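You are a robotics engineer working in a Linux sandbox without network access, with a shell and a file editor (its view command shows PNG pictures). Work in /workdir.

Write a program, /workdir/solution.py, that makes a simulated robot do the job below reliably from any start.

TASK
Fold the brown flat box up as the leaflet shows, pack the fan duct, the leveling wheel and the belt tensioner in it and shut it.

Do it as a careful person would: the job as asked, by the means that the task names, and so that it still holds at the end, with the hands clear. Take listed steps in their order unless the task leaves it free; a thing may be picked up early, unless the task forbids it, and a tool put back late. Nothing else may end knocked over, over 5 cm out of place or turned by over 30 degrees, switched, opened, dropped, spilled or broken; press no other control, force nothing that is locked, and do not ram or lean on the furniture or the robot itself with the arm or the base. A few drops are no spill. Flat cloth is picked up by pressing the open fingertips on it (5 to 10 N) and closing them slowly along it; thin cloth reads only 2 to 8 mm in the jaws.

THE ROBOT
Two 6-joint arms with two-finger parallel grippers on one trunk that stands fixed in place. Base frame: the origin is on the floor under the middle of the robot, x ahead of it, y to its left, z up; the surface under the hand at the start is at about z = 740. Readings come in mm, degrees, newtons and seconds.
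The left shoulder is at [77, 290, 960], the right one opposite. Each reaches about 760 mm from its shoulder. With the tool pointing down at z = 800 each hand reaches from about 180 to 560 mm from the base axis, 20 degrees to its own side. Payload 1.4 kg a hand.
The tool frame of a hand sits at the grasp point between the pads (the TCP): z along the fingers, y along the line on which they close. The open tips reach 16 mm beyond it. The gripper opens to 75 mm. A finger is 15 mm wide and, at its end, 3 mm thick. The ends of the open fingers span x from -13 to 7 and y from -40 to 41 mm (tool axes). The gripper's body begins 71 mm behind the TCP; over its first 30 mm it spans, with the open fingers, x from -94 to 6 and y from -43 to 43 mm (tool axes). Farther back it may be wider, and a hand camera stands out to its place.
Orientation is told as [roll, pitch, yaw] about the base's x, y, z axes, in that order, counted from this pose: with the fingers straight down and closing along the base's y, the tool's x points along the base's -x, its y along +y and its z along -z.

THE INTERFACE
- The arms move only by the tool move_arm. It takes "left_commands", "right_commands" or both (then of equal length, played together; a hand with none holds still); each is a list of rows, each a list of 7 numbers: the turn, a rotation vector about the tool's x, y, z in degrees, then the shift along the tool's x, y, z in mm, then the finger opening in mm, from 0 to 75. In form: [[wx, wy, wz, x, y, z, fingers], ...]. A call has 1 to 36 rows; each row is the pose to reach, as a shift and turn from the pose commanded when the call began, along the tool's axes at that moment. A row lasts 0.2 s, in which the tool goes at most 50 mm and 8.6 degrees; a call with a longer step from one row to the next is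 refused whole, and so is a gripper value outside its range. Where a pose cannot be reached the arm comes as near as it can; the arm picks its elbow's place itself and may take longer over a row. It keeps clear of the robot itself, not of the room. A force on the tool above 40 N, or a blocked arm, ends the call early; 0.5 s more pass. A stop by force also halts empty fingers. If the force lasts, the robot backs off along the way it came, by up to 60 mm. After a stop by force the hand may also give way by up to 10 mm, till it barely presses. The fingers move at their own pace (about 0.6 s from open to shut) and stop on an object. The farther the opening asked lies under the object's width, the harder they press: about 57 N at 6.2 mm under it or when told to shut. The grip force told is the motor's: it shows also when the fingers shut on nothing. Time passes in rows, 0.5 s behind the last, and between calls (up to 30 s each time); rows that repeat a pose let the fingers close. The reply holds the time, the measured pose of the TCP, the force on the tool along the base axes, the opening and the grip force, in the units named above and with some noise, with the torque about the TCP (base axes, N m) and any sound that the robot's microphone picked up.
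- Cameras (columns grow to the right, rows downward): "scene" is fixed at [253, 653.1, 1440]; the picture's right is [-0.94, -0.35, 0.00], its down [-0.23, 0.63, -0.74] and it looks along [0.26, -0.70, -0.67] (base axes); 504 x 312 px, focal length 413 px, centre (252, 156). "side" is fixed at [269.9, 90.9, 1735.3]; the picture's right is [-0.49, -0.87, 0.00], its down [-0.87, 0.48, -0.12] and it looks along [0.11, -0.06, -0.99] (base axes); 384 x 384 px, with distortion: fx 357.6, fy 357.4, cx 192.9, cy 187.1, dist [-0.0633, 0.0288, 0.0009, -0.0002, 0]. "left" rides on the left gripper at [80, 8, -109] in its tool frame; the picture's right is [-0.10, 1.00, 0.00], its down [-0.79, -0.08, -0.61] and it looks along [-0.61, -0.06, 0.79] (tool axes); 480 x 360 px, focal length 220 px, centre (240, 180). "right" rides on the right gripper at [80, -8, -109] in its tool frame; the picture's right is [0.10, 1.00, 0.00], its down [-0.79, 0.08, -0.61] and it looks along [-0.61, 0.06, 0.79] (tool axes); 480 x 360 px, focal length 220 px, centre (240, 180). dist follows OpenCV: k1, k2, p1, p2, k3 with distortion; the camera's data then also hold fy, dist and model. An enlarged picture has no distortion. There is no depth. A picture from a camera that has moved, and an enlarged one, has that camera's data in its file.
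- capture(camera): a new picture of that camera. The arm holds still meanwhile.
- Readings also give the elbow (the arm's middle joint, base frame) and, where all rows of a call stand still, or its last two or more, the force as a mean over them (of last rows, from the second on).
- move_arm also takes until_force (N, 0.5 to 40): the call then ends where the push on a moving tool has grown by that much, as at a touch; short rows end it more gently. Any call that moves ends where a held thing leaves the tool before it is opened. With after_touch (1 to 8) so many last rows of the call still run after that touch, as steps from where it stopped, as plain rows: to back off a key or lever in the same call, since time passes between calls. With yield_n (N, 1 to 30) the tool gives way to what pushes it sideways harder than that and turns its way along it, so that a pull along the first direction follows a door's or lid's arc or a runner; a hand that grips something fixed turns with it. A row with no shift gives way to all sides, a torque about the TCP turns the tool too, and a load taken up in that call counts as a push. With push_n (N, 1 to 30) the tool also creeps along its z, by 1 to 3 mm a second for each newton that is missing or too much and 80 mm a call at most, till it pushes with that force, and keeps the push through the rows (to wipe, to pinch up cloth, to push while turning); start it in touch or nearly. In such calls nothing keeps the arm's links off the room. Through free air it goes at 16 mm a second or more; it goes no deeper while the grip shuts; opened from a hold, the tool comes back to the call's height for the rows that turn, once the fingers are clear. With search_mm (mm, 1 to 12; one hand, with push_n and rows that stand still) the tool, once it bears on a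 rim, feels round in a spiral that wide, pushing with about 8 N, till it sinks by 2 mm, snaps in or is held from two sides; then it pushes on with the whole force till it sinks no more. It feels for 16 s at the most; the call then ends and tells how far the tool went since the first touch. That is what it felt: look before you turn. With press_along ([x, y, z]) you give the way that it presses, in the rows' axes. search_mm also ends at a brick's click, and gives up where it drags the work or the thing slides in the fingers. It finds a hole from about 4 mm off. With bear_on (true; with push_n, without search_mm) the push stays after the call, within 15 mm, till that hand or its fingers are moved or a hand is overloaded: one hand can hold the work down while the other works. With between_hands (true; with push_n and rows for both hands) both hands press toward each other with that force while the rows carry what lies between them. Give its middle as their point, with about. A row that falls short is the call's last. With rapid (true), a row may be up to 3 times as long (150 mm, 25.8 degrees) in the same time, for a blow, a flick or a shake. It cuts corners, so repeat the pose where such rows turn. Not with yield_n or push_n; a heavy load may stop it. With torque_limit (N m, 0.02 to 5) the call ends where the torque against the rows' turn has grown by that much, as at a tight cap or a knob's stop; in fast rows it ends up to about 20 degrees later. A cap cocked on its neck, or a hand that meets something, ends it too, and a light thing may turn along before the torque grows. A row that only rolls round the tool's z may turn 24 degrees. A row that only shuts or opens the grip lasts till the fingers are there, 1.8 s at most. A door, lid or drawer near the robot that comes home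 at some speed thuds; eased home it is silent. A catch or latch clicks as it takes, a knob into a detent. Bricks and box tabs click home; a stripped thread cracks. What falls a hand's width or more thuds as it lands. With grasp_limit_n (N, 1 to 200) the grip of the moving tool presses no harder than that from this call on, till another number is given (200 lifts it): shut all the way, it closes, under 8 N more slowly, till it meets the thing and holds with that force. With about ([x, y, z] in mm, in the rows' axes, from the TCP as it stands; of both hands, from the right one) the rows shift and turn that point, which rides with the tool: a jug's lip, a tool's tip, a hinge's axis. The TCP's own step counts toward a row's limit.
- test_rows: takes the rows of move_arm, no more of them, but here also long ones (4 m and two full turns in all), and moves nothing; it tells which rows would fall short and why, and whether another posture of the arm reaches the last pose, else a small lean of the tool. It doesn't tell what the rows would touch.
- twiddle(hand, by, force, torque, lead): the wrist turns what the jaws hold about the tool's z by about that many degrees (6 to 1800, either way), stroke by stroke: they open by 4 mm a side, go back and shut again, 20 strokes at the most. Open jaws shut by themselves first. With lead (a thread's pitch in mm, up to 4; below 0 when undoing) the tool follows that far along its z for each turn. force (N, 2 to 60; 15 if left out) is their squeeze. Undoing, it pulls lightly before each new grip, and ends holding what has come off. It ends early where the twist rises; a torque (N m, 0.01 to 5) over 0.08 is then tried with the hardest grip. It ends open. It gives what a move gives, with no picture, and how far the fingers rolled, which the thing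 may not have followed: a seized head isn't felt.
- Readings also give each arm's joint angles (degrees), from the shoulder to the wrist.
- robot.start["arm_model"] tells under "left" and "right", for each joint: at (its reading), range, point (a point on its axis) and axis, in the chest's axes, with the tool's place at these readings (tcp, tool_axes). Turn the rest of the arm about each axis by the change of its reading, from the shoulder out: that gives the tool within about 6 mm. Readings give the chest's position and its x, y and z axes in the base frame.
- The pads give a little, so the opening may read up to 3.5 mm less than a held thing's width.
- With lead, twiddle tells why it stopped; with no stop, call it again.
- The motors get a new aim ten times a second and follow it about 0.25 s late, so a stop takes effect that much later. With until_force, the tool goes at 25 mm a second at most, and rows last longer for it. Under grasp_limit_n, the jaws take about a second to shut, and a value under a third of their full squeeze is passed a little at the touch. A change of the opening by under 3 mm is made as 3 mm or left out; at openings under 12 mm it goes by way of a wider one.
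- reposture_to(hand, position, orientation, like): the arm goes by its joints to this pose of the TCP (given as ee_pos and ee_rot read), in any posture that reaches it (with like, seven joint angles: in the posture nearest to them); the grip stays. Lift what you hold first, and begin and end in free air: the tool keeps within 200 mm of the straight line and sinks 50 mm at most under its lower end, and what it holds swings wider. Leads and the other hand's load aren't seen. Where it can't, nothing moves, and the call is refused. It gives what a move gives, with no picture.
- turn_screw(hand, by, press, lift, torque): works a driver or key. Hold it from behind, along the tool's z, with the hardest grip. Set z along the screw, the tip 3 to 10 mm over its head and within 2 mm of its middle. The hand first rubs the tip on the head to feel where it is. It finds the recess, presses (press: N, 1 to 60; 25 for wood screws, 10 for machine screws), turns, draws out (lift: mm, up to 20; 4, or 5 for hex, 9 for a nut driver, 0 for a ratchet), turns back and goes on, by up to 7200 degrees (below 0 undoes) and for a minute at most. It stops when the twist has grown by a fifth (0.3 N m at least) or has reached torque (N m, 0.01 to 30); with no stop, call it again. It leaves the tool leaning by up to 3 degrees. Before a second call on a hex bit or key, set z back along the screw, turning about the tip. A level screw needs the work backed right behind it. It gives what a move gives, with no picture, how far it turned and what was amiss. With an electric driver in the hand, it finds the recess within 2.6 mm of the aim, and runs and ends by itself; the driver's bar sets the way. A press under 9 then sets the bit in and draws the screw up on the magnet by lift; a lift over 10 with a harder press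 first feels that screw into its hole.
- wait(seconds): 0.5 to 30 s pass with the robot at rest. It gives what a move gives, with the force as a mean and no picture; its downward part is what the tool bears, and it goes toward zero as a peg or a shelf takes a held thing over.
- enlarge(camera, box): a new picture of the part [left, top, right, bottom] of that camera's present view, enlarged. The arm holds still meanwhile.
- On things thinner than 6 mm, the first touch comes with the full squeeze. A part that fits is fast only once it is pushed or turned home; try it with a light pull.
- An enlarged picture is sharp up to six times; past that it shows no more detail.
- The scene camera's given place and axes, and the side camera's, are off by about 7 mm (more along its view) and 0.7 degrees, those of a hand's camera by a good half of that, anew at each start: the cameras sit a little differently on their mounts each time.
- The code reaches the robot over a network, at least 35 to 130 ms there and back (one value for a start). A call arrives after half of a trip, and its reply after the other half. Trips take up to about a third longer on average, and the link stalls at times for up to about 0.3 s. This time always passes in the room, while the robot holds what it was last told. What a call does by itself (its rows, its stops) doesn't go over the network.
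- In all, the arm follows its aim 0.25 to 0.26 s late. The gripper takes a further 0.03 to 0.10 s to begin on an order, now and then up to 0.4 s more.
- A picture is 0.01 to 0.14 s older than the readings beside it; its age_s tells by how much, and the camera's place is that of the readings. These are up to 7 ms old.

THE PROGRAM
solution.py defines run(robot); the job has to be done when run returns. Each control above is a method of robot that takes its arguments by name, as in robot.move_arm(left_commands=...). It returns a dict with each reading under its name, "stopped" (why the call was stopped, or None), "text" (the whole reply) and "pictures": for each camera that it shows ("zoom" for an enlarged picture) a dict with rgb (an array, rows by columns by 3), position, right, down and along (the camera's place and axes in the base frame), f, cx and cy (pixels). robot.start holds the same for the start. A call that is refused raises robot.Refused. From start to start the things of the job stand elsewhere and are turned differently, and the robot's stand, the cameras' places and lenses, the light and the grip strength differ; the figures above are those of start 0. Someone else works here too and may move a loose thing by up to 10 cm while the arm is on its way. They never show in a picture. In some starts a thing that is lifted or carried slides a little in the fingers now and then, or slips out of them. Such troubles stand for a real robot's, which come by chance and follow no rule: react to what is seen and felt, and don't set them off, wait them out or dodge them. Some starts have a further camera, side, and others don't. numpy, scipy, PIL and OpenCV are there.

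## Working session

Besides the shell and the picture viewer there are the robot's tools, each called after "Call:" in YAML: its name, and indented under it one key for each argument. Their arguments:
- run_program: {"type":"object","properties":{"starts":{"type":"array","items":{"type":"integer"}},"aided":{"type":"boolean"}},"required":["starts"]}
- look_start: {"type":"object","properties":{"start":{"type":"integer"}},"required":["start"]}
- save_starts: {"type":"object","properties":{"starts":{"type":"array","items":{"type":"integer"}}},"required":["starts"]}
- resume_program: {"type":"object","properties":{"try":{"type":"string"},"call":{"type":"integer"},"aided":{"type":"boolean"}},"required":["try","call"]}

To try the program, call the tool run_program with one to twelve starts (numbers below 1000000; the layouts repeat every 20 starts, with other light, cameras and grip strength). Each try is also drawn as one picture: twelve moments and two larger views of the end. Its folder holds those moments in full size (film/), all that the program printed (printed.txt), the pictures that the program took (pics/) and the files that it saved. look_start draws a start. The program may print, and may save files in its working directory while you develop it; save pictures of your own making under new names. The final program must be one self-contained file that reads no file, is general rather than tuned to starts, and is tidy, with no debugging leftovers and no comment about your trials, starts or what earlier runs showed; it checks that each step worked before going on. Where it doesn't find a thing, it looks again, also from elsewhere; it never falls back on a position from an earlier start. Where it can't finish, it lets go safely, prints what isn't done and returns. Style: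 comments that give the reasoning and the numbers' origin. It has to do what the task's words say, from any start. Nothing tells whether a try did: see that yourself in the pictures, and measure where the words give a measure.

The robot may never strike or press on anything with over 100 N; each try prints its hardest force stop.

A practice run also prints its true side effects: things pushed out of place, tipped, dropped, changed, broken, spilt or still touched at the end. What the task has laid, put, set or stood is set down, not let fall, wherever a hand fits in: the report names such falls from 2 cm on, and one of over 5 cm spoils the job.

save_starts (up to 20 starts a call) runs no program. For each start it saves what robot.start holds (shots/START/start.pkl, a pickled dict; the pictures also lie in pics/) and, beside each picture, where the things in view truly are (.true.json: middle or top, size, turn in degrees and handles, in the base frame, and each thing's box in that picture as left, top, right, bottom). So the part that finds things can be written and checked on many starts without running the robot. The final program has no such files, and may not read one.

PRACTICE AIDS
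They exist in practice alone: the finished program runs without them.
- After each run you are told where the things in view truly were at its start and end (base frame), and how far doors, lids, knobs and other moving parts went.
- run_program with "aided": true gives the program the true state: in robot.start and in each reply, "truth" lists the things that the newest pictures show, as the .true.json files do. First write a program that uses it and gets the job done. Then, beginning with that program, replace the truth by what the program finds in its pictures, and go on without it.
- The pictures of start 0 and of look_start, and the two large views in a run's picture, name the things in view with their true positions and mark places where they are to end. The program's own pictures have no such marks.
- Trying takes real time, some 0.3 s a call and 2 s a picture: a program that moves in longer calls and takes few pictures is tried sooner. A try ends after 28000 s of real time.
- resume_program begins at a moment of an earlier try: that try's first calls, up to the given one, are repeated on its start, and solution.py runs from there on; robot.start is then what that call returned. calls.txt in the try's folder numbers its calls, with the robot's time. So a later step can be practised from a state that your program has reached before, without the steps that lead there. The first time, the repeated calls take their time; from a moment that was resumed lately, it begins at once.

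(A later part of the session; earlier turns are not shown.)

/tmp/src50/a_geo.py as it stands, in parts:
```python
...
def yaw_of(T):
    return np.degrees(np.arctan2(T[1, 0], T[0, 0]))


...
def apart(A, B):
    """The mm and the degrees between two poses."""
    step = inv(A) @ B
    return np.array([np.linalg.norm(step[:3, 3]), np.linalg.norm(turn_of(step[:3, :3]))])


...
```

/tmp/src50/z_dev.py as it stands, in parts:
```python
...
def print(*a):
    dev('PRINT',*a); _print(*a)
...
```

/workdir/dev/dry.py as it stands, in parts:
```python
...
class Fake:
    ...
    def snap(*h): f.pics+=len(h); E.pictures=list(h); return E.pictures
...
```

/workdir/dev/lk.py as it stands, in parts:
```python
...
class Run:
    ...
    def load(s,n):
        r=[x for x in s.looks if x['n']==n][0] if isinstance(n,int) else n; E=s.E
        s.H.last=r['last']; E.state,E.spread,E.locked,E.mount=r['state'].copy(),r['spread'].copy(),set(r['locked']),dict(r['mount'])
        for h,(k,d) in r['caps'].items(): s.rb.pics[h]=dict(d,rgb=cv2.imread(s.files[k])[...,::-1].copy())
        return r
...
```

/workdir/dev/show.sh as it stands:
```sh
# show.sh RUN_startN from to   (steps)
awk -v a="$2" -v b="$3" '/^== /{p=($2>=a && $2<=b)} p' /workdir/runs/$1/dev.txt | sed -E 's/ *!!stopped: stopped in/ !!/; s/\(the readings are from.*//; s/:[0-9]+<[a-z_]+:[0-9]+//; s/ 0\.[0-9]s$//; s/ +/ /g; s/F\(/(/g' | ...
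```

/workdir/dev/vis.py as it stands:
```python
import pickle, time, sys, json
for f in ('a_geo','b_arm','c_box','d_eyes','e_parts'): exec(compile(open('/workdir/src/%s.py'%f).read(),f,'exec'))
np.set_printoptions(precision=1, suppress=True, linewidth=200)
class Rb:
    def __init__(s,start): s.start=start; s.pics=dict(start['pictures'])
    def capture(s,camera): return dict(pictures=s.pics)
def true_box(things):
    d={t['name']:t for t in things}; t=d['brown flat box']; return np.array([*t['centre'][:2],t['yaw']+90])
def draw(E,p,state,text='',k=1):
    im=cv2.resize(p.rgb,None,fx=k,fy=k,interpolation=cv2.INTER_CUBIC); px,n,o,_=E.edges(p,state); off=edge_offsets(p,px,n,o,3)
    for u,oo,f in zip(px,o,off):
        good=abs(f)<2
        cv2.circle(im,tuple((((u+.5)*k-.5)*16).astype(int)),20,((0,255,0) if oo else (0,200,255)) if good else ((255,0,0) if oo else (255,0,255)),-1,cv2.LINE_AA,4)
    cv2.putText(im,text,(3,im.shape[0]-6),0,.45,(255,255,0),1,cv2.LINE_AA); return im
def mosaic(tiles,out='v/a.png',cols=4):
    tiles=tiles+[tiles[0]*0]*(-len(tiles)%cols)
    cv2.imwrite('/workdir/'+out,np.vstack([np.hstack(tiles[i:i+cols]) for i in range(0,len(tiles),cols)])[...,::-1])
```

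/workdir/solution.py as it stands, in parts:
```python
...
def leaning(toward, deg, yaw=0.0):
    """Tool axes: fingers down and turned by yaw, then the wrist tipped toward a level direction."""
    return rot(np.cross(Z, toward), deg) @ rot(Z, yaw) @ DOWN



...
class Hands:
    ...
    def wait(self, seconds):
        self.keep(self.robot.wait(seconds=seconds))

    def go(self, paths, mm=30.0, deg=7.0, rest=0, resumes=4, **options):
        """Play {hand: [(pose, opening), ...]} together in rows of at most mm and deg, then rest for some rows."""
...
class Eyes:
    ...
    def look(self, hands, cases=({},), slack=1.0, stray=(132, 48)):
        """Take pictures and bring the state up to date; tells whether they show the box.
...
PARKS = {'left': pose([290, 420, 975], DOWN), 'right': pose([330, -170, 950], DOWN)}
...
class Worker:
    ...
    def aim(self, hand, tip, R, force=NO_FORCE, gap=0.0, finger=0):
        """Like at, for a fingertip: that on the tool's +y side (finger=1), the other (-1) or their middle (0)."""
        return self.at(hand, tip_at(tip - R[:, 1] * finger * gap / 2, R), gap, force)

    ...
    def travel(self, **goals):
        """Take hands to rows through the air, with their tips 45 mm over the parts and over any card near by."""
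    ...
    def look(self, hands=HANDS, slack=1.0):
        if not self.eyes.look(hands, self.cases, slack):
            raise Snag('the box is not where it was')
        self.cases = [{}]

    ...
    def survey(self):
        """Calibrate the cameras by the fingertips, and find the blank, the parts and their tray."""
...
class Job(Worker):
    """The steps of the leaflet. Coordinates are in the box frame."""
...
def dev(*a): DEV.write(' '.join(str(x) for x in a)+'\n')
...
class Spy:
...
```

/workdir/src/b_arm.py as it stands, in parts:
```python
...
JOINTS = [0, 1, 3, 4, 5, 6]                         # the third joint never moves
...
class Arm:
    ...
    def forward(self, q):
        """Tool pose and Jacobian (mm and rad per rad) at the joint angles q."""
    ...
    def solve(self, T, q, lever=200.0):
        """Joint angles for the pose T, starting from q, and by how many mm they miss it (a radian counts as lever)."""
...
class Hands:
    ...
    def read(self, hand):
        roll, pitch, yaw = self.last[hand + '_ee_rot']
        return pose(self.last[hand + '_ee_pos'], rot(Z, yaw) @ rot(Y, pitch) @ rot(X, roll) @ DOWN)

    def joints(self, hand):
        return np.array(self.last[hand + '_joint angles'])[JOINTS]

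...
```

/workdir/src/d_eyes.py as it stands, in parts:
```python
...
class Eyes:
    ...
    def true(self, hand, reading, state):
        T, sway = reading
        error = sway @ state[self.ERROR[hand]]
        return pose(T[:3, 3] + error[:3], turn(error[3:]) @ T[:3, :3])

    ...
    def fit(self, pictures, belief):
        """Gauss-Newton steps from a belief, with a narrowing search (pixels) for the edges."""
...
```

```bash
cd /workdir && cat dev/lk.py dev/l3.py; python3 dev/l3.py 053_start2 12 25
```

```text
"""offline replay of logged looks"""
import pickle, sys, json, glob, time
for f in ('a_geo','b_arm','c_box','d_eyes','e_parts'): exec(compile(open('/workdir/src/%s.py'%f).read(),f,'exec'))
exec(open('/workdir/dev/vis.py').read().split('class Rb')[1].join(['class Rb','']))
np.set_printoptions(precision=1, suppress=True, linewidth=200)
SHORT={'left side':'LS','right side':'RS','front wall':'FW','wall top':'WT','inner wall':'IW','back wall':'BW','lid':'LID','lid flap':'LF','left front ear':'LFE','right front ear':'RFE','left back ear':'LBE','right back ear':'RBE','left lid wing':'LW','right lid wing':'RW'}
def i3(v): return '(%s)'%' '.join('%.0f'%x for x in v)
class Run:
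    def __init__(s,name,base=None):
        s.dir='/workdir/runs/'+name; s.L=pickle.load(open(s.dir+'/log.pkl','rb')); s.looks=s.L['looks']
        s.files=dict(zip([x['n'] for x in s.L['log'] if x['call']=='capture'],sorted([f for f in glob.glob(s.dir+'/pics/*.png') if '/000_' not in f],key=lambda f:int(f.split('/')[-1].split('_')[0]))))
        s.start=pickle.load(open('/workdir/runs/%s/start.pkl'%(base or name),'rb')); s.rb=Rb(s.start); s.H=Hands(s.rb); s.E=Eyes(s.rb,s.H)
    def load(s,n):
        r=[x for x in s.looks if x['n']==n][0] if isinstance(n,int) else n; E=s.E
        s.H.last=r['last']; E.state,E.spread,E.locked,E.mount=r['state'].copy(),r['spread'].copy(),set(r['locked']),dict(r['mount'])
        for h,(k,d) in r['caps'].items(): s.rb.pics[h]=dict(d,rgb=cv2.imread(s.files[k])[...,::-1].copy())
        return r
def ang(state,names): return ' '.join('%s %.0f'%(SHORT[k],state[Eyes.ANGLE[k]]) for k in names)
def counts(E,state):
    c=np.zeros(4,int)
    for p in E.pictures:
        px,n,o,_=E.edges(p,state); h=np.abs(edge_offsets(p,px,n,o,3))<2; c+=[(h&o).sum(),(~h&o).sum(),(h&~o).sum(),(~h&~o).sum()]
    return c
import re
def part_cases(name):
    R=Run(name); log={x['n']:x for x in R.L['log']}; mount=R.looks[-1]['mount']; caps=sorted(R.files)
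    for line in open(R.dir+'/dev.txt'):
        m=re.match(r' *(\d+) +PART (\w) (\w+ \w+) (.*)',line)
        if not m: continue
        n=int(m[1]); h='left' if m[2]=='l' else 'right'; k=max(c for c in caps if c<=n and log[c]['kw']['camera']==h)
        d=json.load(open(R.files[k][:-3]+'json')); d['rgb']=cv2.imread(R.files[k])[...,::-1].copy()
        lk=[x for x in R.looks if x['n']==n]; R.H.last=log[k]['last']; R.E.state=(lk[0]['after'] if lk else log[n]['state']).copy(); R.E.mount=mount; R.rb.pics[h]=d
        t=re.search(r'true\((.*?)\)',m[4])
        yield R,n,m[3],R.E.snap(h)[0],(np.array(t[1].split(),float) if t else None)
exec(open('/workdir/dev/lk.py').read())
R=Run(sys.argv[1]); E=R.E; tiles=[]
for n in map(int,sys.argv[2:]):
    r=R.load(n); fits=[]; f0=Eyes.fit
    def fit(*a): f=f0(E,*a); fits.append(f); return f
    E.fit=fit; E.look(r['hands'],r['cases'],r['slack'],r['stray']); names=list(r['cases'][0])
    print(n,'true',' '.join('%s %.0f'%(SHORT[k],r['angles'][k]) for k in names))
    for f in fits[:len(r['cases'])]: print('   sc %.0f su %.0f'%(f.score,f.surprise),counts(E,f.belief[0]),ang(f.belief[0],names))
    for p in E.pictures: tiles+=[draw(E,p,fits[0].belief[0],'%d case0'%n,2),draw(E,p,E.state,'best',2)] if np.abs(fits[0].belief[0]-E.state).max()>0 else [draw(E,p,E.state,'%d'%n,2)]
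mosaic(tiles,cols=2)
12 true 
   sc 5 su 10 [150 143   0   0] 
25 true 
   sc -14 su 2 [134 148   0   0] 
```

View /workdir/v/a.png

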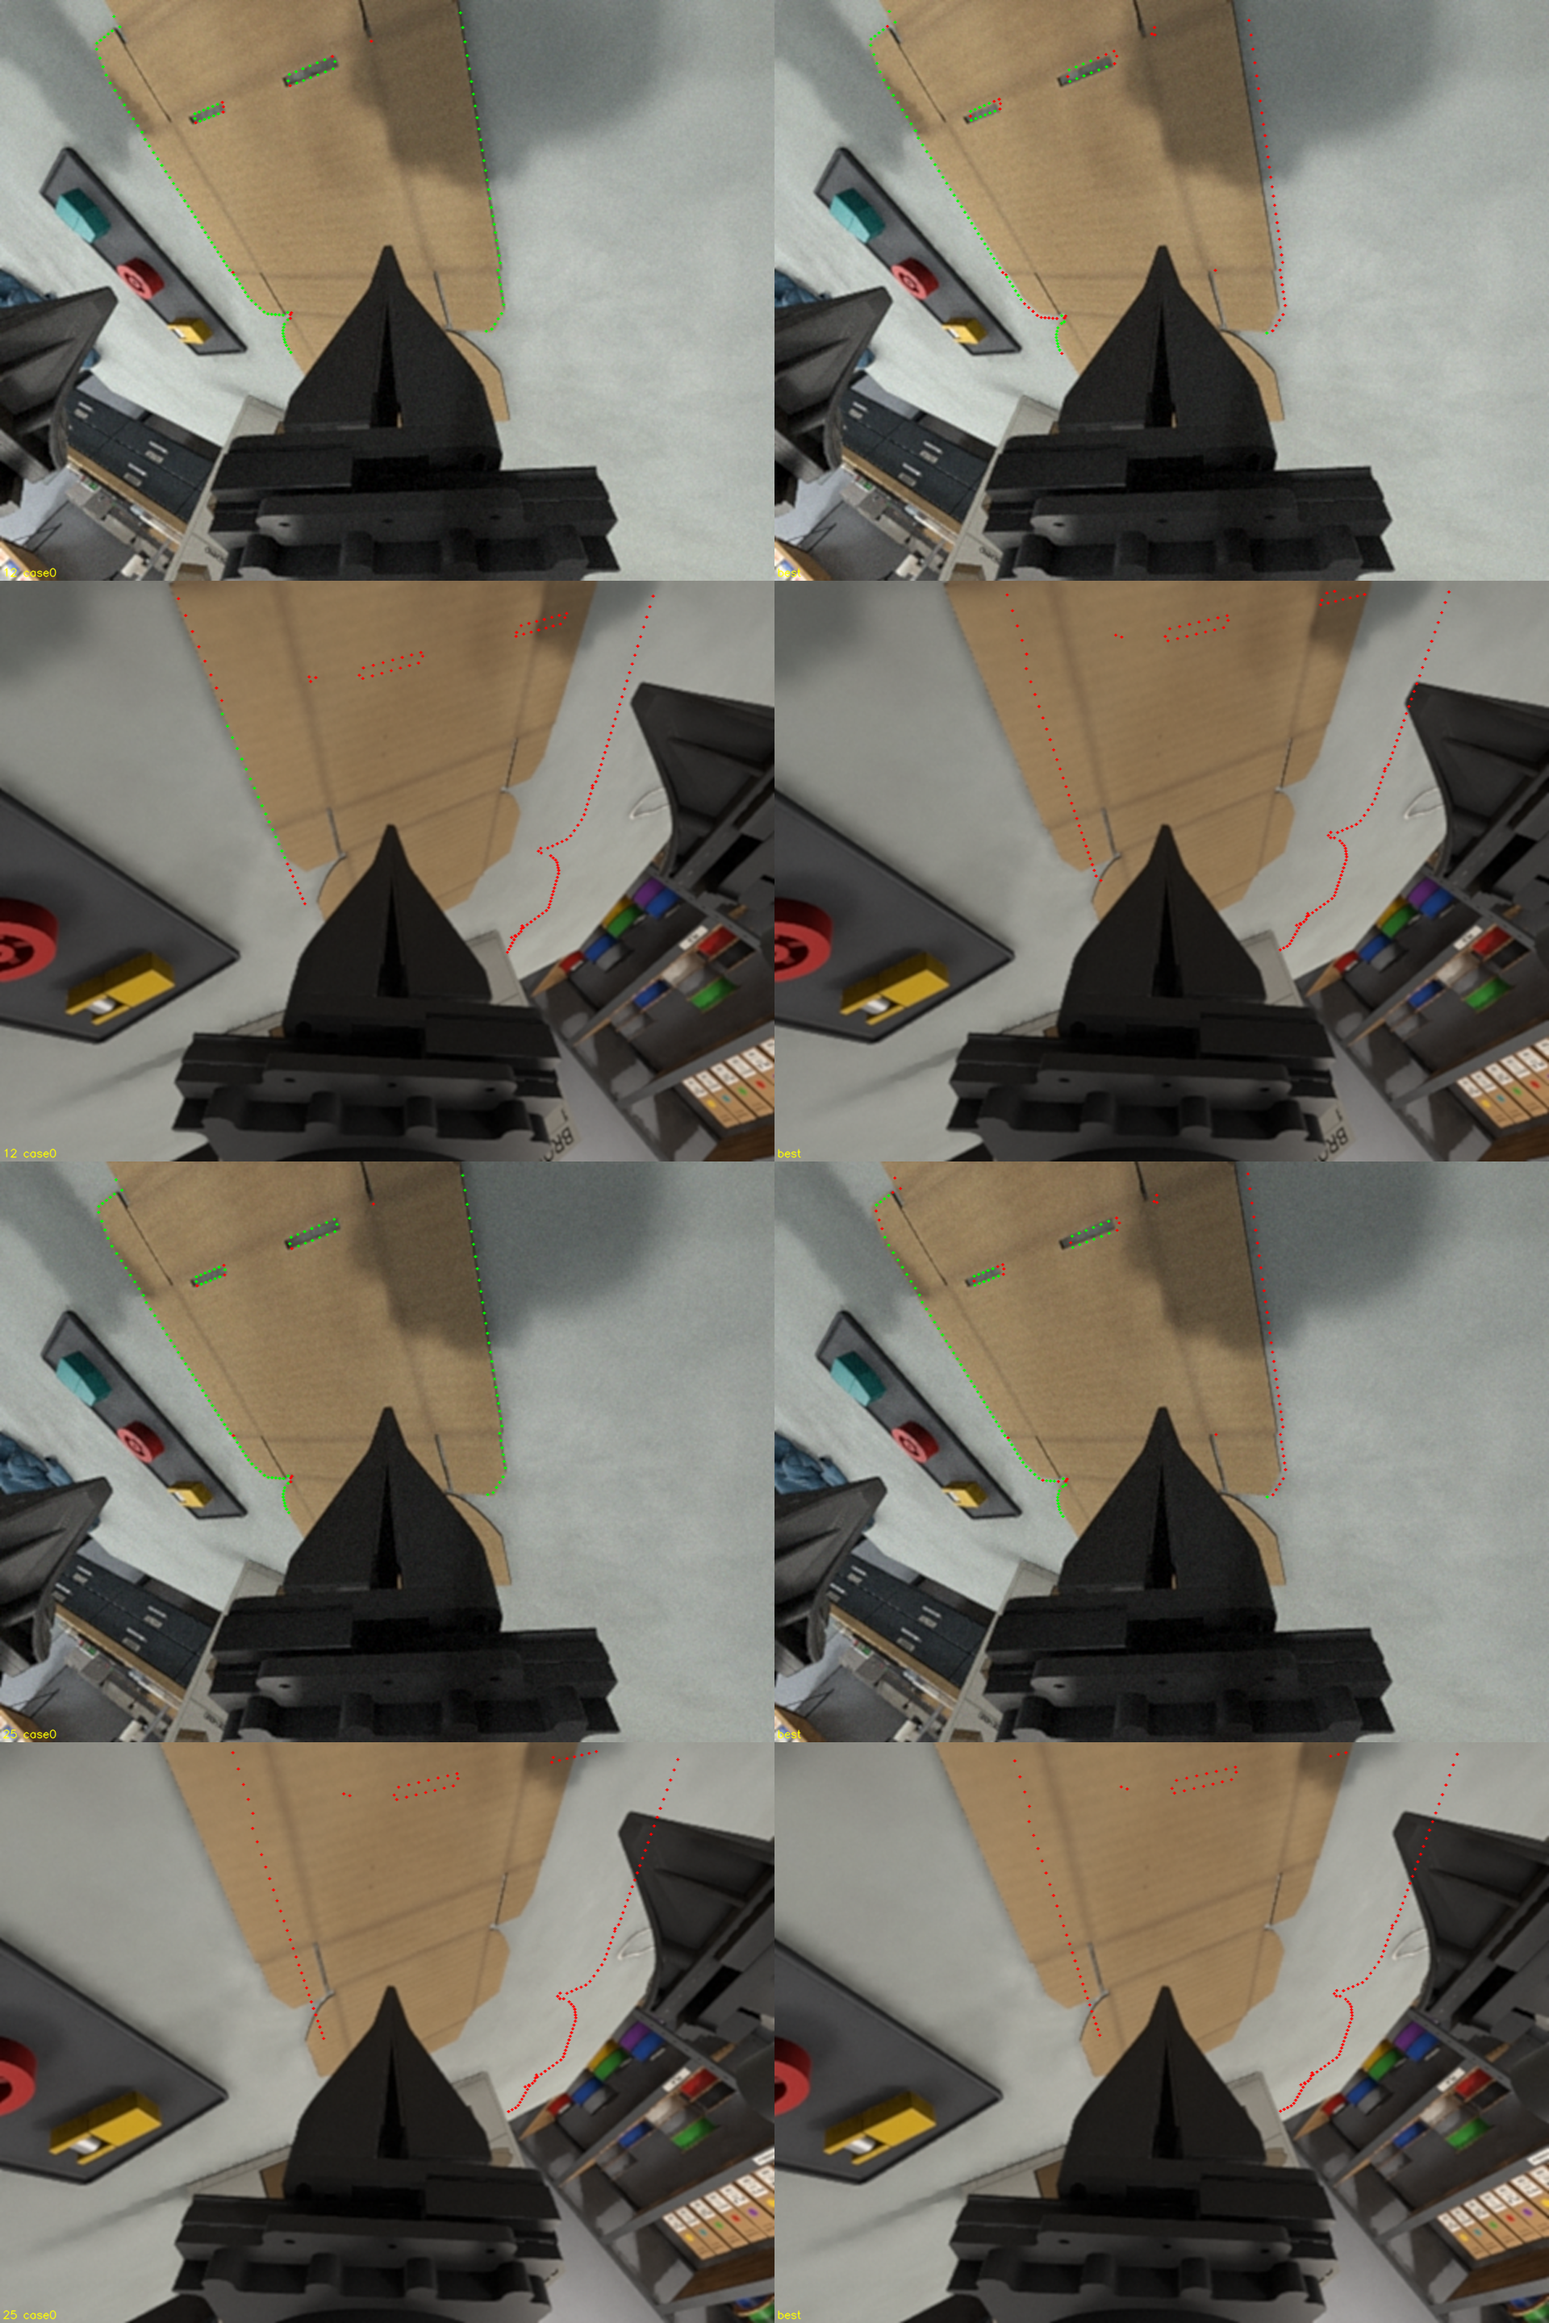

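```bash
cd /workdir && python3 - <<'E'
exec(open('dev/lk.py').read())
R=Run('053_start2')
for x in R.L['log']:
    if x['n'] in (5,8,9,10,12,14,15,17,18,22,23,27,28):
        l=x['last']; R.H.last=l
        q=np.array(l['right_joint angles']); T=R.H.arm['right'].forward(q[JOINTS])[0]
        print(x['n'],x['call'],q,l['right_ee_pos'],l['right_ee_rot'],'fk',apart(T,R.H.read('right')),l['right_elbow'],l['right_force'],l['right_ft_torque'])
print(R.start['arm_model']['right'])
E
ls runs/053_start2/film
```

```text
5 move_arm [22.3 15.   0.  94.6 70.6 89.5 22.1] [328.4, -170.5, 949.3] [0.4, 0.4, 0.2] fk [0.3 0. ] [142.2, -266.9, 1215.0] [2.1, -0.1, 0.0] [0.0, -0.01, 0.02]
8 capture [22.3 15.   0.  94.6 70.6 89.5 22.1] [328.4, -170.5, 949.2] [0.4, 0.4, 0.2] fk [0.3 0. ] [142.2, -266.9, 1215.0] [1.6, 0.4, 0.4] [0.03, 0.01, 0.02]
9 capture [22.3 15.   0.  94.6 70.6 89.5 22.1] [328.4, -170.5, 949.2] [0.4, 0.4, 0.2] fk [0.3 0. ] [142.2, -266.9, 1215.0] [1.6, 0.4, 0.4] [0.03, 0.01, 0.02]
10 move_arm [39.1 77.5  0.  21.1 68.7 69.8 41.1] [429.8, 108.9, 818.1] [23.5, 3.2, 0.9] fk [0.4 0. ] [275.9, -125.2, 1017.0] [-3.9, -2.8, 1.1] [-0.03, -0.02, 0.01]
12 capture [39.1 77.5  0.  21.1 68.7 69.8 41.1] [429.8, 108.9, 818.1] [23.5, 3.2, 0.9] fk [0.4 0. ] [275.9, -125.2, 1017.0] [-3.9, -2.8, 1.1] [-0.03, -0.02, 0.01]
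14 move_arm [37.1 71.2  0.  23.2 72.7 69.4 39.1] [435.7, 89.7, 864.4] [24.0, 2.4, 0.8] fk [0.5 0.1] [274.9, -137.1, 1044.7] [4.1, 4.8, 0.2] [-0.01, -0.04, -0.04]
15 move_arm [22.8 15.4  0.  96.1 70.3 90.  22.7] [322.6, -171.1, 941.8] [-0.7, 1.7, 0.1] fk [0.6 0.1] [143.0, -265.0, 1214.9] [-3.9, -1.2, -1.5] [-0.02, -0.01, 0.0]
17 move_arm [22.7 15.4  0.  81.8 82.5 90.  22.6] [331.7, -167.8, 1002.9] [0.2, -0.3, 0.1] fk [0.7 0.1] [143.0, -265.0, 1214.9] [-4.3, -1.7, -2.8] [0.06, -0.02, 0.0]
18 move_arm [22.5 15.   0.  92.8 70.7 90.  22.7] [335.8, -167.0, 955.8] [0.6, -1.3, -0.1] fk [0.7 0.2] [141.9, -265.8, 1214.9] [-0.3, 0.6, 0.9] [-0.03, 0.0, 0.01]
22 capture [22.5 15.   0.  92.8 70.7 90.  22.7] [335.7, -167.1, 955.9] [0.6, -1.3, -0.2] fk [0.6 0.1] [141.9, -265.8, 1214.9] [1.4, 0.7, 1.4] [0.0, 0.02, -0.03]
23 move_arm [38.6 78.1  0.  19.3 68.7 70.  41. ] [437.2, 108.7, 820.7] [24.1, 2.1, 0.6] fk [0.6 0.1] [277.1, -126.1, 1014.9] [4.1, 2.7, -1.3] [-0.07, 0.04, 0.06]
27 move_arm [36.7 72.5  0.  17.7 74.4 70.2 39.2] [446.1, 89.9, 875.9] [24.9, 0.1, 0.1] fk [0.5 0.1] [278.0, -138.0, 1039.1] [0.6, 0.3, -2.4] [-0.02, 0.0, -0.03]
28 move_arm [22.9 15.4  0.  95.4 68.6 89.9 22.9] [332.0, -166.2, 943.1] [0.4, -0.5, 0.0] fk [0.6 0.1] [142.7, -264.8, 1214.9] [-4.5, -2.7, -3.6] [0.01, -0.02, 0.0]
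{'at': [-25.87, 25.86, 0.0, 79.78, 73.82, 90.57, -25.7], 'range': [[-148.0, 173.0], [-88.0, 118.0], [0.0, 0.0], [2.0, 175.0], [-88.0, 88.0], [2.0, 178.0], [-118.0, 118.0]], 'point': [[60.0, -300.0, -40.9], [78.0, -308.7, 0.0], [78.0, -308.7, 0.0], [181.6, -358.9, 237.6], [408.4, -468.9, 229.3], [444.6, -486.5, 155.7], [409.2, -469.7, 120.0]], 'axis': [[0.0, 0.0, 1.0], [0.4363, 0.8998, 0.0], [0.0, 0.0, 0.0], [0.4363, 0.8998, 0.0], [0.4363, 0.8998, 0.0], [-0.8998, 0.4363, -0.0095], [0.0041, -0.0132, -0.9999]], 'slides': [False, False, False, False, False, False, False], 'tcp': [365.8, -471.3, -11.2], 'tool_axes': [[-1.0, 0.003, -0.0042], [0.0031, 0.9999, -0.0131], [0.0041, -0.0132, -0.9999]]}
00_0s.png
01_5s.png
02_11s.png
03_17s.png
04_22s.png
05_29s.png
06_36s.png
07_41s.png
08_48s.png
09_54s.png
10_60s.png
11_63s.png
```

View /workdir/runs/053_start2/film.png

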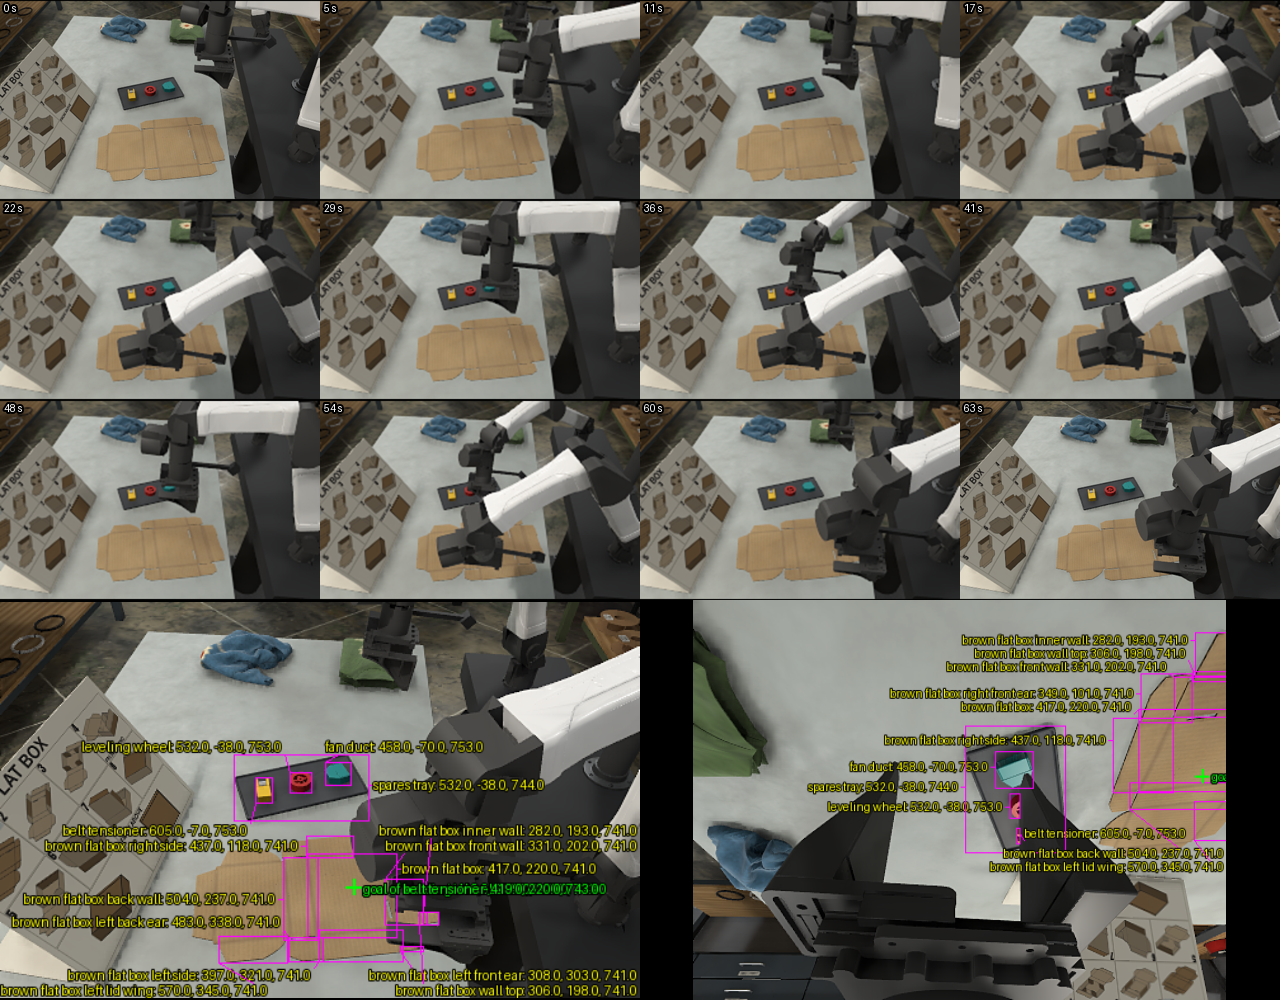

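```bash
cd /workdir && sh dev/show.sh 051_start2 0 0 200 | head -24; python3 - <<'E'
exec(open('dev/lk.py').read())
for name,ns in (('053_start2',(12,25,38)),('051_start2',None)):
  R=Run(name); E=R.E
  for r in ([x for x in R.looks if x['n'] in ns] if ns else R.looks[1:5]):
    R.load(r); p=E.snap('right')[0] if 'right' in r['caps'] else None
    if p is None: continue
    print(name,r['n'],r['ok'],r['last']['right_joint angles'],'cam vs reading',apart(p.readings['right'][0],R.H.read('right')),r['caps']['right'][1].get('age_s'))
    # fit the tool's error freely with the box at the truth
    st=E.state.copy(); st[:3]=[*r['box'][:2,3],yaw_of(r['box'])]; best=None
    for dx in (-40,-20,0,20,40):
      for dy in (-40,-20,0,20,40):
        s=st.copy(); e=E.ERROR['right']; s[e]=0; s[e[6:8]]=dx,dy
        sp=np.eye(len(s))*1e-4; sp[e[6:9],e[6:9]]=30**2; sp[e[12:],e[12:]]=8**2
        f=E.fit([p],(s,sp))
        if best is None or f.found>best.found: best=f
    print('   found',best.found,'%.2f'%best.share,'err',best.belief[0][e][6:9],best.belief[0][e][12:])
    print('   believed',p.readings['right'][1]@E.state[e])
E
```

```text
== 0 start the left side (call 15)
 16 22 travel R(-160 -360 194) g75 (6 1 2) 
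 18 25 travel L(13 98 71) g0 (-2 -1 2) R(-12 -97 73) g0 (3 1 0) 
 20 LOOK lr [sc 249 n 273 sh 0.92 su 6] at(419 224 12) err(2 4 1)
 21 29 drag L(15 98 3) g0 (0 0 15) R(-16 -97 11) g0 (-3 -2 17) 
 22 33 drag L(-66 52 4) g0 (6 6 15) R(-121 -136 6) g0 (6 -2 15) | box(345 167 5 0)
 23 35 drag L(11 97 68) g0 (2 1 -2) R(-13 -96 68) g0 (-2 -2 -2) | box(342 166 4 0)
 25 LOOK lr [sc 214 n 258 sh 0.87 su 15] at(343 169 5) err(1 3 1)
 26 36 travel L(-1 96 69) g0 (2 0 -1) R(-3 -116 78) g50 (-7 -4 -0) 
 28 LOOK lr [sc 234 n 263 sh 0.90 su 1] at(343 169 5) err(1 3 1)
 29 40 start_side:1082 L(1 98 2) g0 (-0 0 23) R(0 -112 7) g50 (1 1 6) 
 30 42 start_side:1083 L(0 96 2) g0 (1 4 22) R(-2 -92 9) g50 (5 -7 3) 
 31 47 start_side:1085 R(-4 -7 169) g50 (2 -4 5) | box(339 194 4 49) LS 49 RS 39 BW 16 FW 3 LW 7
 32 50 start_side:1086 L(0 97 2) g0 (1 3 22) | box(339 189 4 44) LS 43 RS 72 BW 13
 33 53 start_side:1087 R(-2 -114 55) g50 (-7 -4 0) | box(341 166 4 2) LS 2 RS 29 BW 1 LW 2
 34 54 start_side:1088 L(1 95 69) g0 (2 1 -2) R(-6 -117 69) g50 (-3 -2 -2) | box(341 165 4 0) LS 12
 36 LOOK lr [sc 226 n 254 sh 0.90 su 12] at(343 169 5) err(2 4 1) LS 14/12 LW 4/2 RS 25/29
053_start2 12 False [39.1, 77.5, 0.0, 21.1, 68.7, 69.8, 41.1] cam vs reading [4.2 0.4] 0.034
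   found 74.0 0.47 err [-30.8  13.6  39.1] [  6.2 -10.4  -5.2]
   believed [ 3.9 13.4  5.   1.7 -3.7 -1.7]
053_start2 25 False [38.6, 78.1, 0.0, 19.3, 68.7, 70.0, 41.0] cam vs reading [11.7  1.4] 0.038
   found 45.0 0.27 err [-39.7  22.1 -15.5] [-1.4 -4.1 -9.5]
   believed [ 4.  13.7  5.9  1.8 -3.8 -1.8]
053_start2 38 False [38.6, 78.4, 0.0, 17.7, 70.7, 70.3, 40.8] cam vs reading [4.4 0.2] 0.039
   found 47.0 0.30 err [-19.3  22.8 -27.8] [-0.9 -1.8 -8.9]
   believed [ 4.4 14.   5.7  1.8 -3.8 -1.8]
051_start2 20 True [39.7, 71.3, 0.0, 32.4, 63.5, 69.8, 41.2] cam vs reading [3.8 0.5] 0.037
   found 142.0 0.93 err [-2.8  9.5  7.1] [ 2.2 -4.4 -3.2]
   believed [ 3.6 13.4  5.   1.8 -3.7 -1.7]
051_start2 25 True [42.1, 39.3, 0.0, 94.3, 34.5, 69.8, 43.4] cam vs reading [0.3 0.1] 0.038
   found 128.0 0.82 err [-6.3  6.9 -1. ] [ 0.8 -3.2 -3.4]
   believed [ 0.7 14.   5.4  2.2 -4.2 -2.1]
051_start2 28 True [41.7, 50.4, 0.0, 66.9, 59.4, 78.0, 34.8] cam vs reading [0.1 0. ] 0.038
   found 132.0 0.89 err [-7.3  8.9 -3.5] [ 0.9 -3.8 -3.1]
   believed [-2.7  9.7 -2.1  0.8 -3.8 -2.1]
051_start2 36 True [41.4, 51.0, 0.0, 67.8, 59.0, 77.9, 34.9] cam vs reading [0.3 0.1] 0.046
   found 102.0 0.67 err [-5.5  2.5  5.2] [-1.8 -3.5 -2. ]
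   believed [-3.5 11.9 -3.5  0.8 -3.8 -1.8]
```

```bash
cd /workdir && python3 - <<'E'
exec(open('dev/lk.py').read())
rng=np.random.default_rng(0)
R=Run('053_start2'); E=R.E
for n in (12,25,38):
    r=R.load(n); p=E.snap('right')[0]
    st=E.state.copy(); st[:3]=[*r['box'][:2,3],yaw_of(r['box'])]; best=None; e=E.ERROR['right']
    for k in range(150):
        s=st.copy(); s[e]=0; s[e[6:9]]=rng.normal(0,35,3)+[-20,-20,10]; s[e[12:]]=rng.normal(0,5,3)
        if best is not None and k>100: s=best.belief[0].copy(); s[e[6:9]]+=rng.normal(0,10,3)
        sp=np.eye(len(s))*1e-4; sp[e[6:9],e[6:9]]=30**2; sp[e[12:],e[12:]]=8**2
        f=E.fit([p],(s,sp))
        if best is None or f.found>best.found: best=f
        if best.share>0.85 and best.found>80: break
    print(n,'   found',best.found,'%.2f'%best.share,'err',best.belief[0][e][6:9],best.belief[0][e][12:],'reading',p.readings['right'][0][:3,3])
    T=E.true('right',p.readings['right'],best.belief[0]); print(T[:3,3], R.H.arm['right'].solve(T,R.H.joints('right')))
for x in R.L['log']:
    if x['n']==10:
        print(np.array(x['kw']['right_commands']))
E
cat runs/053_start2/calls.txt | head -14 | cut -c1-200
```

```text
12    found 117.0 0.95 err [14.6 23.  41.3] [ 5.4 -8.5 -3.3] reading [429.4 108.5 814. ]
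[444.  131.5 855.3] (array([40.4, 64.8, 39. , 52.6, 72.5, 45.3]), np.float64(0.006211380683954762))
25    found 121.0 0.95 err [20.9 27.5 55.4] [  7.1 -10.3  -3.2] reading [434.5 105.9 809.6]
[455.4 133.4 865.1] (array([39.8, 64.7, 37.6, 51.5, 72.4, 44.9]), np.float64(0.00026831754813340527))
38    found 119.0 0.92 err [18.5 25.7 53.5] [ 6.5 -9.8 -3.2] reading [435.8 106.2 819.4]
[454.3 131.9 873. ] (array([39.9, 64.2, 36.6, 53.2, 72.9, 44.8]), np.float64(0.00028249405205362123))
[[   0.     0.     0.     0.     0.     0.    75. ]
 [  -2.    -0.3    0.1  -19.    23.6    4.6   68.8]
 [  -4.1   -0.6    0.3  -38.    47.3    9.3   62.5]
 [  -6.1   -0.7    0.4  -53.4   71.9   17.    56.2]
 [  -8.2   -0.8    0.4  -68.8   96.5   24.7   50. ]
 [ -10.2   -0.7    0.5  -80.   121.4   35.1   43.8]
 [ -12.3   -0.6    0.5  -91.2  146.3   45.6   37.5]
 [ -14.4   -0.3    0.4  -97.8  170.6   58.2   31.2]
 [ -16.4    0.     0.3 -104.4  194.9   70.9   25. ]
 [ -18.4    0.6    0.2 -106.1  217.8   85.3   18.8]
 [ -20.4    1.1    0.1 -107.9  240.7   99.8   12.5]
 [ -22.4    1.8   -0.1 -104.8  261.4  115.3    6.3]
 [ -23.4    2.2   -0.2 -103.3  271.7  123.1    3.1]
 [ -24.4    2.6   -0.3 -101.8  282.   130.8    0. ]]
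1 0.1 s capture
2 2.1 s move_arm
3 2.1 s capture
4 2.2 s capture
5 5.5 s move_arm
6 7.4 s move_arm
7 7.5 s capture
8 7.5 s capture
9 11.2 s capture
10 14.8 s move_arm
11 14.8 s capture
12 14.9 s capture
13 17.2 s move_arm
14 18.6 s move_arm
```

```bash
cd /workdir && cat > /tmp/t.py <<'E'

def run(robot):
    pickle.dump({k:v for k,v in robot.start.items() if k!='text'},open('start.pkl','wb'))
    spy=Spy(robot,robot.start); j=spy.job=Job(spy); H,E=j.hands,j.eyes
    j.survey()
    def row(x,z): return j.aim('right',[x,-96,z],leaning(-Y,25))
    def see(tag):
        st,sp=E.state.copy(),E.spread.copy()
        ok=E.look(['right'],stray=(12,6)); E.state,E.spread=st,sp
        dev(tag,ok,H.last['right_joint angles'],H.last['right_ee_pos'],H.last['right_force'],'cmd',H.command['right'][0][:3,3],H.arm['right'].solve(H.command['right'][0],H.joints('right'))[0])
    try:
        j.travel(left=(PARKS['left'],75))
        j.travel(right=row(0,70)); see('arrived')
        for k in range(3):
            j.wait(0.5); see('wait')
        for x in (-10,-20,-10,0,8,0):
            j.go({'right':[row(x,70)]},mm=5); see('x %d'%x)
    except Snag as s: dev(s)
    pickle.dump(dict(log=spy.log,looks=spy.looks),open('log.pkl','wb'))
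E
cat /tmp/t.py >> solution.py
```

```text
(no output)
```

Call:
run_program:
  starts: [2]
  aided: true

```text
start 2: the program ran to its end; ended at 31 s after 29 calls; force stops 0; side effects: none; picture: runs/054_start2/film.png
truly, at the start (base frame, mm): brown flat box middle [417.0, 220.0, 741.0], turned -79.0 degrees; fan duct middle [458.0, -70.0, 753.0], turned -61.0 degrees; brown flat box inside top [419.0, 220.0, 743.0], turned -79.0 degrees; leveling wheel middle [532.0, -38.0, 753.0], turned -67.0 degrees; belt tensioner middle [605.0, -7.0, 753.0], turned -75.0 degrees; folded green t-shirt middle [380.0, -528.0, 750.0], turned -1.0 degrees; brown flat box inner wall middle [282.0, 193.0, 741.0], turned to 0.0 degrees (shut 90.0, open 0.0); brown flat box wall top middle [306.0, 198.0, 741.0], turned to -0.0 degrees (shut 90.0, open 0.0); brown flat box front wall middle [331.0, 202.0, 741.0], turned to -0.0 degrees (shut 90.0, open 0.0); brown flat box right front ear middle [349.0, 101.0, 741.0], turned to -0.0 degrees (shut 90.0, open 0.0); brown flat box left front ear middle [308.0, 303.0, 741.0], turned to -0.0 degrees (shut 90.0, open 0.0); brown flat box right side middle [437.0, 118.0, 741.0], turned to 0.0 degrees (shut 90.0, open 0.0); brown flat box left side middle [397.0, 321.0, 741.0], turned to 0.0 degrees (shut 90.0, open 0.0); brown flat box back wall middle [504.0, 237.0, 741.0], turned to -0.0 degrees (shut 90.0, open 0.0); brown flat box right back ear middle [523.0, 136.0, 741.0], turned to 0.0 degrees (shut 90.0, open 0.0); brown flat box left back ear middle [483.0, 338.0, 741.0], turned to 0.0 degrees (shut 90.0, open 0.0)
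truly, at the end (base frame, mm): brown flat box middle [417.0, 220.0, 741.0], turned -79.0 degrees; fan duct middle [458.0, -70.0, 753.0], turned -61.0 degrees; brown flat box inside top [419.0, 220.0, 743.0], turned -79.0 degrees; leveling wheel middle [532.0, -38.0, 753.0], turned -67.0 degrees; belt tensioner middle [605.0, -7.0, 753.0], turned -75.0 degrees; brown flat box right side middle [437.0, 118.0, 741.0], turned to 0.0 degrees (shut 90.0, open 0.0); brown flat box right front ear middle [349.0, 101.0, 741.0], turned to -0.0 degrees (shut 90.0, open 0.0); brown flat box right back ear middle [523.0, 136.0, 741.0], turned to 0.0 degrees (shut 90.0, open 0.0); brown flat box front wall middle [331.0, 202.0, 741.0], turned to -0.0 degrees (shut 90.0, open 0.0); brown flat box wall top middle [306.0, 198.0, 741.0], turned to -0.0 degrees (shut 90.0, open 0.0); brown flat box back wall middle [504.0, 237.0, 741.0], turned to -0.0 degrees (shut 90.0, open 0.0); brown flat box inner wall middle [282.0, 193.0, 741.0], turned to 0.0 degrees (shut 90.0, open 0.0); spares tray middle [532.0, -38.0, 744.0], turned -67.0 degrees; brown flat box right lid wing middle [606.0, 162.0, 741.0], turned to 0.0 degrees (shut 90.0, open 0.0); brown flat box left side middle [397.0, 321.0, 741.0], turned to 0.0 degrees (shut 90.0, open 0.0); brown flat box lid middle [585.0, 253.0, 741.0], turned to -0.0 degrees (shut 90.0, open 0.0)
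truly, parts that move: brown flat box inner wall turns from 90 (shut) to 0 (open) degrees: 0 at the start, 0 to 0 on the way, 0 at the end; brown flat box wall top turns from 90 (shut) to 0 (open) degrees: -0 at the start, -0 to -0 on the way, -0 at the end; brown flat box front wall turns from 90 (shut) to 0 (open) degrees: -0 at the start, -0 to -0 on the way, -0 at the end; brown flat box right front ear turns from 90 (shut) to 0 (open) degrees: -0 at the start, -0 to -0 on the way, -0 at the end; brown flat box left front ear turns from 90 (shut) to 0 (open) degrees: -0 at the start, -0 to -0 on the way, -0 at the end; brown flat box right side turns from 90 (shut) to 0 (open) degrees: 0 at the start, 0 to 0 on the way, 0 at the end; brown flat box left side turns from 90 (shut) to 0 (open) degrees: 0 at the start, 0 to 0 on the way, 0 at the end; brown flat box back wall turns from 90 (shut) to 0 (open) degrees: -0 at the start, -0 to -0 on the way, -0 at the end
```

```bash
cd /workdir && tail -n +9 runs/054_start2/dev.txt | cut -c1-220
```

```text
  8     PART l belt tensioner (613 2 744 19) true(605 -7 753 15) inbox(144 -262 4) whole 0
  9  16 travel:885  L(-79 218 220) g75 F(1 -1 0) 
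 10  19 travel:885  R(2 -95 77) g0 F(-4 -3 1) 
 11     LOOK r  [sc 120 n 136 sh 0.93 su 19] at(415 225 13) err(-1 5 2) 0.1s
arrived True [39.0, 73.5, 0.0, 27.9, 62.3, 67.0, 31.1] [433.3, 113.0, 825.4] [-3.5, -3.7, 0.9] cmd [433.  112.2 818.9] [39.  76.1 24.  64.5 66.8 30.8]
 12  20   R(1 -96 76) g0 F(4 1 1) 
 13     LOOK r  [sc 121 n 134 sh 0.93 su 12] at(419 229 12) err(3 9 1) 0.1s
wait True [39.0, 73.5, 0.0, 28.3, 62.3, 67.0, 31.0] [432.8, 112.0, 824.1] [4.0, 2.4, 1.1] cmd [433.  112.2 818.9] [39.  76.1 24.  64.5 66.8 30.8]
 14  22   R(1 -96 76) g0 F(4 1 0) 
 15     LOOK r  [sc 119 n 133 sh 0.92 su 12] at(419 229 12) err(3 9 1) 0.1s
wait True [39.0, 73.5, 0.0, 28.3, 62.3, 67.0, 31.0] [432.8, 112.0, 824.0] [3.5, 1.7, 0.5] cmd [433.  112.2 818.9] [39.  76.1 24.  64.5 66.8 30.8]
 16  23   R(1 -96 76) g0 F(4 1 1) 
 17     LOOK r  [sc 121 n 134 sh 0.93 su 12] at(419 229 12) err(3 9 1) 0.1s
wait True [39.0, 73.5, 0.0, 28.3, 62.3, 67.0, 31.0] [432.7, 112.0, 823.9] [4.1, 1.7, 0.9] cmd [433.  112.2 818.9] [39.  76.1 24.  64.5 66.8 30.8]
 18  24   R(-12 -97 69) g0 F(-5 -3 0) 
 19     LOOK r  [sc 124 n 135 sh 0.93 su 6] at(418 229 12) err(2 8 1) 0.1s
x -10 True [39.5, 75.4, 0.0, 25.4, 66.3, 67.0, 30.4] [421.5, 108.6, 818.1] [-4.3, -4.2, 0.5] cmd [423.5 110.1 819.5] [39.5 76.  24.  66.6 66.8 30.4]
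 20  25   R(-19 -96 71) g0 F(4 3 1) 
 21     LOOK r  [sc 120 n 138 sh 0.91 su 16] at(419 230 12) err(4 9 1) 0.1s
x -20 True [39.9, 75.2, 0.0, 25.1, 68.1, 67.0, 30.2] [414.0, 108.1, 820.9] [3.7, 3.4, 0.8] cmd [414.  107.9 820.2] [39.9 75.8 24.  68.7 66.7 29.9]
 22  27   R(-10 -93 72) g0 F(-10 -5 -0) 
 23     LOOK r  [sc 62 n 104 sh 0.73 su 17] [sc 116 n 133 sh 0.90 su 9] at(431 236 12) err(17 13 1) 0.5s
x -10 True [39.7, 73.8, 0.0, 28.1, 64.1, 66.7, 30.6] [422.1, 112.4, 821.2] [-8.6, -6.9, -0.5] cmd [423.5 110.1 819.5] [39.5 76.  24.  66.6 66.8 30.4]
 24  28   R(2 -93 77) g0 F(3 1 1) 
 25     LOOK r  [sc 68 n 107 sh 0.75 su 14] [sc 123 n 135 sh 0.93 su 6] at(431 234 12) err(17 11 1) 0.4s
x 0 True [39.1, 75.5, 0.0, 24.0, 64.3, 66.8, 30.7] [433.5, 115.0, 825.0] [2.9, 1.9, 0.6] cmd [433.  112.2 818.9] [39.  76.1 24.  64.5 66.8 30.8]
 26  30   R(9 -93 75) g0 F(3 1 -0) 
 27     LOOK r  [sc 51 n 98 sh 0.70 su 14] [sc 119 n 132 sh 0.92 su 6] at(433 236 12) err(18 12 1) 0.3s
x 8 True [38.8, 76.2, 0.0, 23.2, 63.2, 66.8, 31.0] [440.1, 116.1, 822.7] [2.5, 1.9, -0.2] cmd [440.6 114.  818.4] [38.6 76.3 24.  62.8 66.9 31.2]
 28  31   R(2 -95 69) g0 F(-2 -1 -1) 
 29     LOOK r  [sc 64 n 105 sh 0.74 su 15] [sc 121 n 133 sh 0.93 su 6] at(430 236 12) err(16 13 1) 0.3s
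x 0 True [38.9, 76.5, 0.0, 23.7, 64.4, 66.8, 31.0] [434.0, 112.8, 817.6] [-1.9, -1.0, -0.8] cmd [433.  112.2 818.9] [39.  76.1 24.  64.5 66.8 30.8]
```

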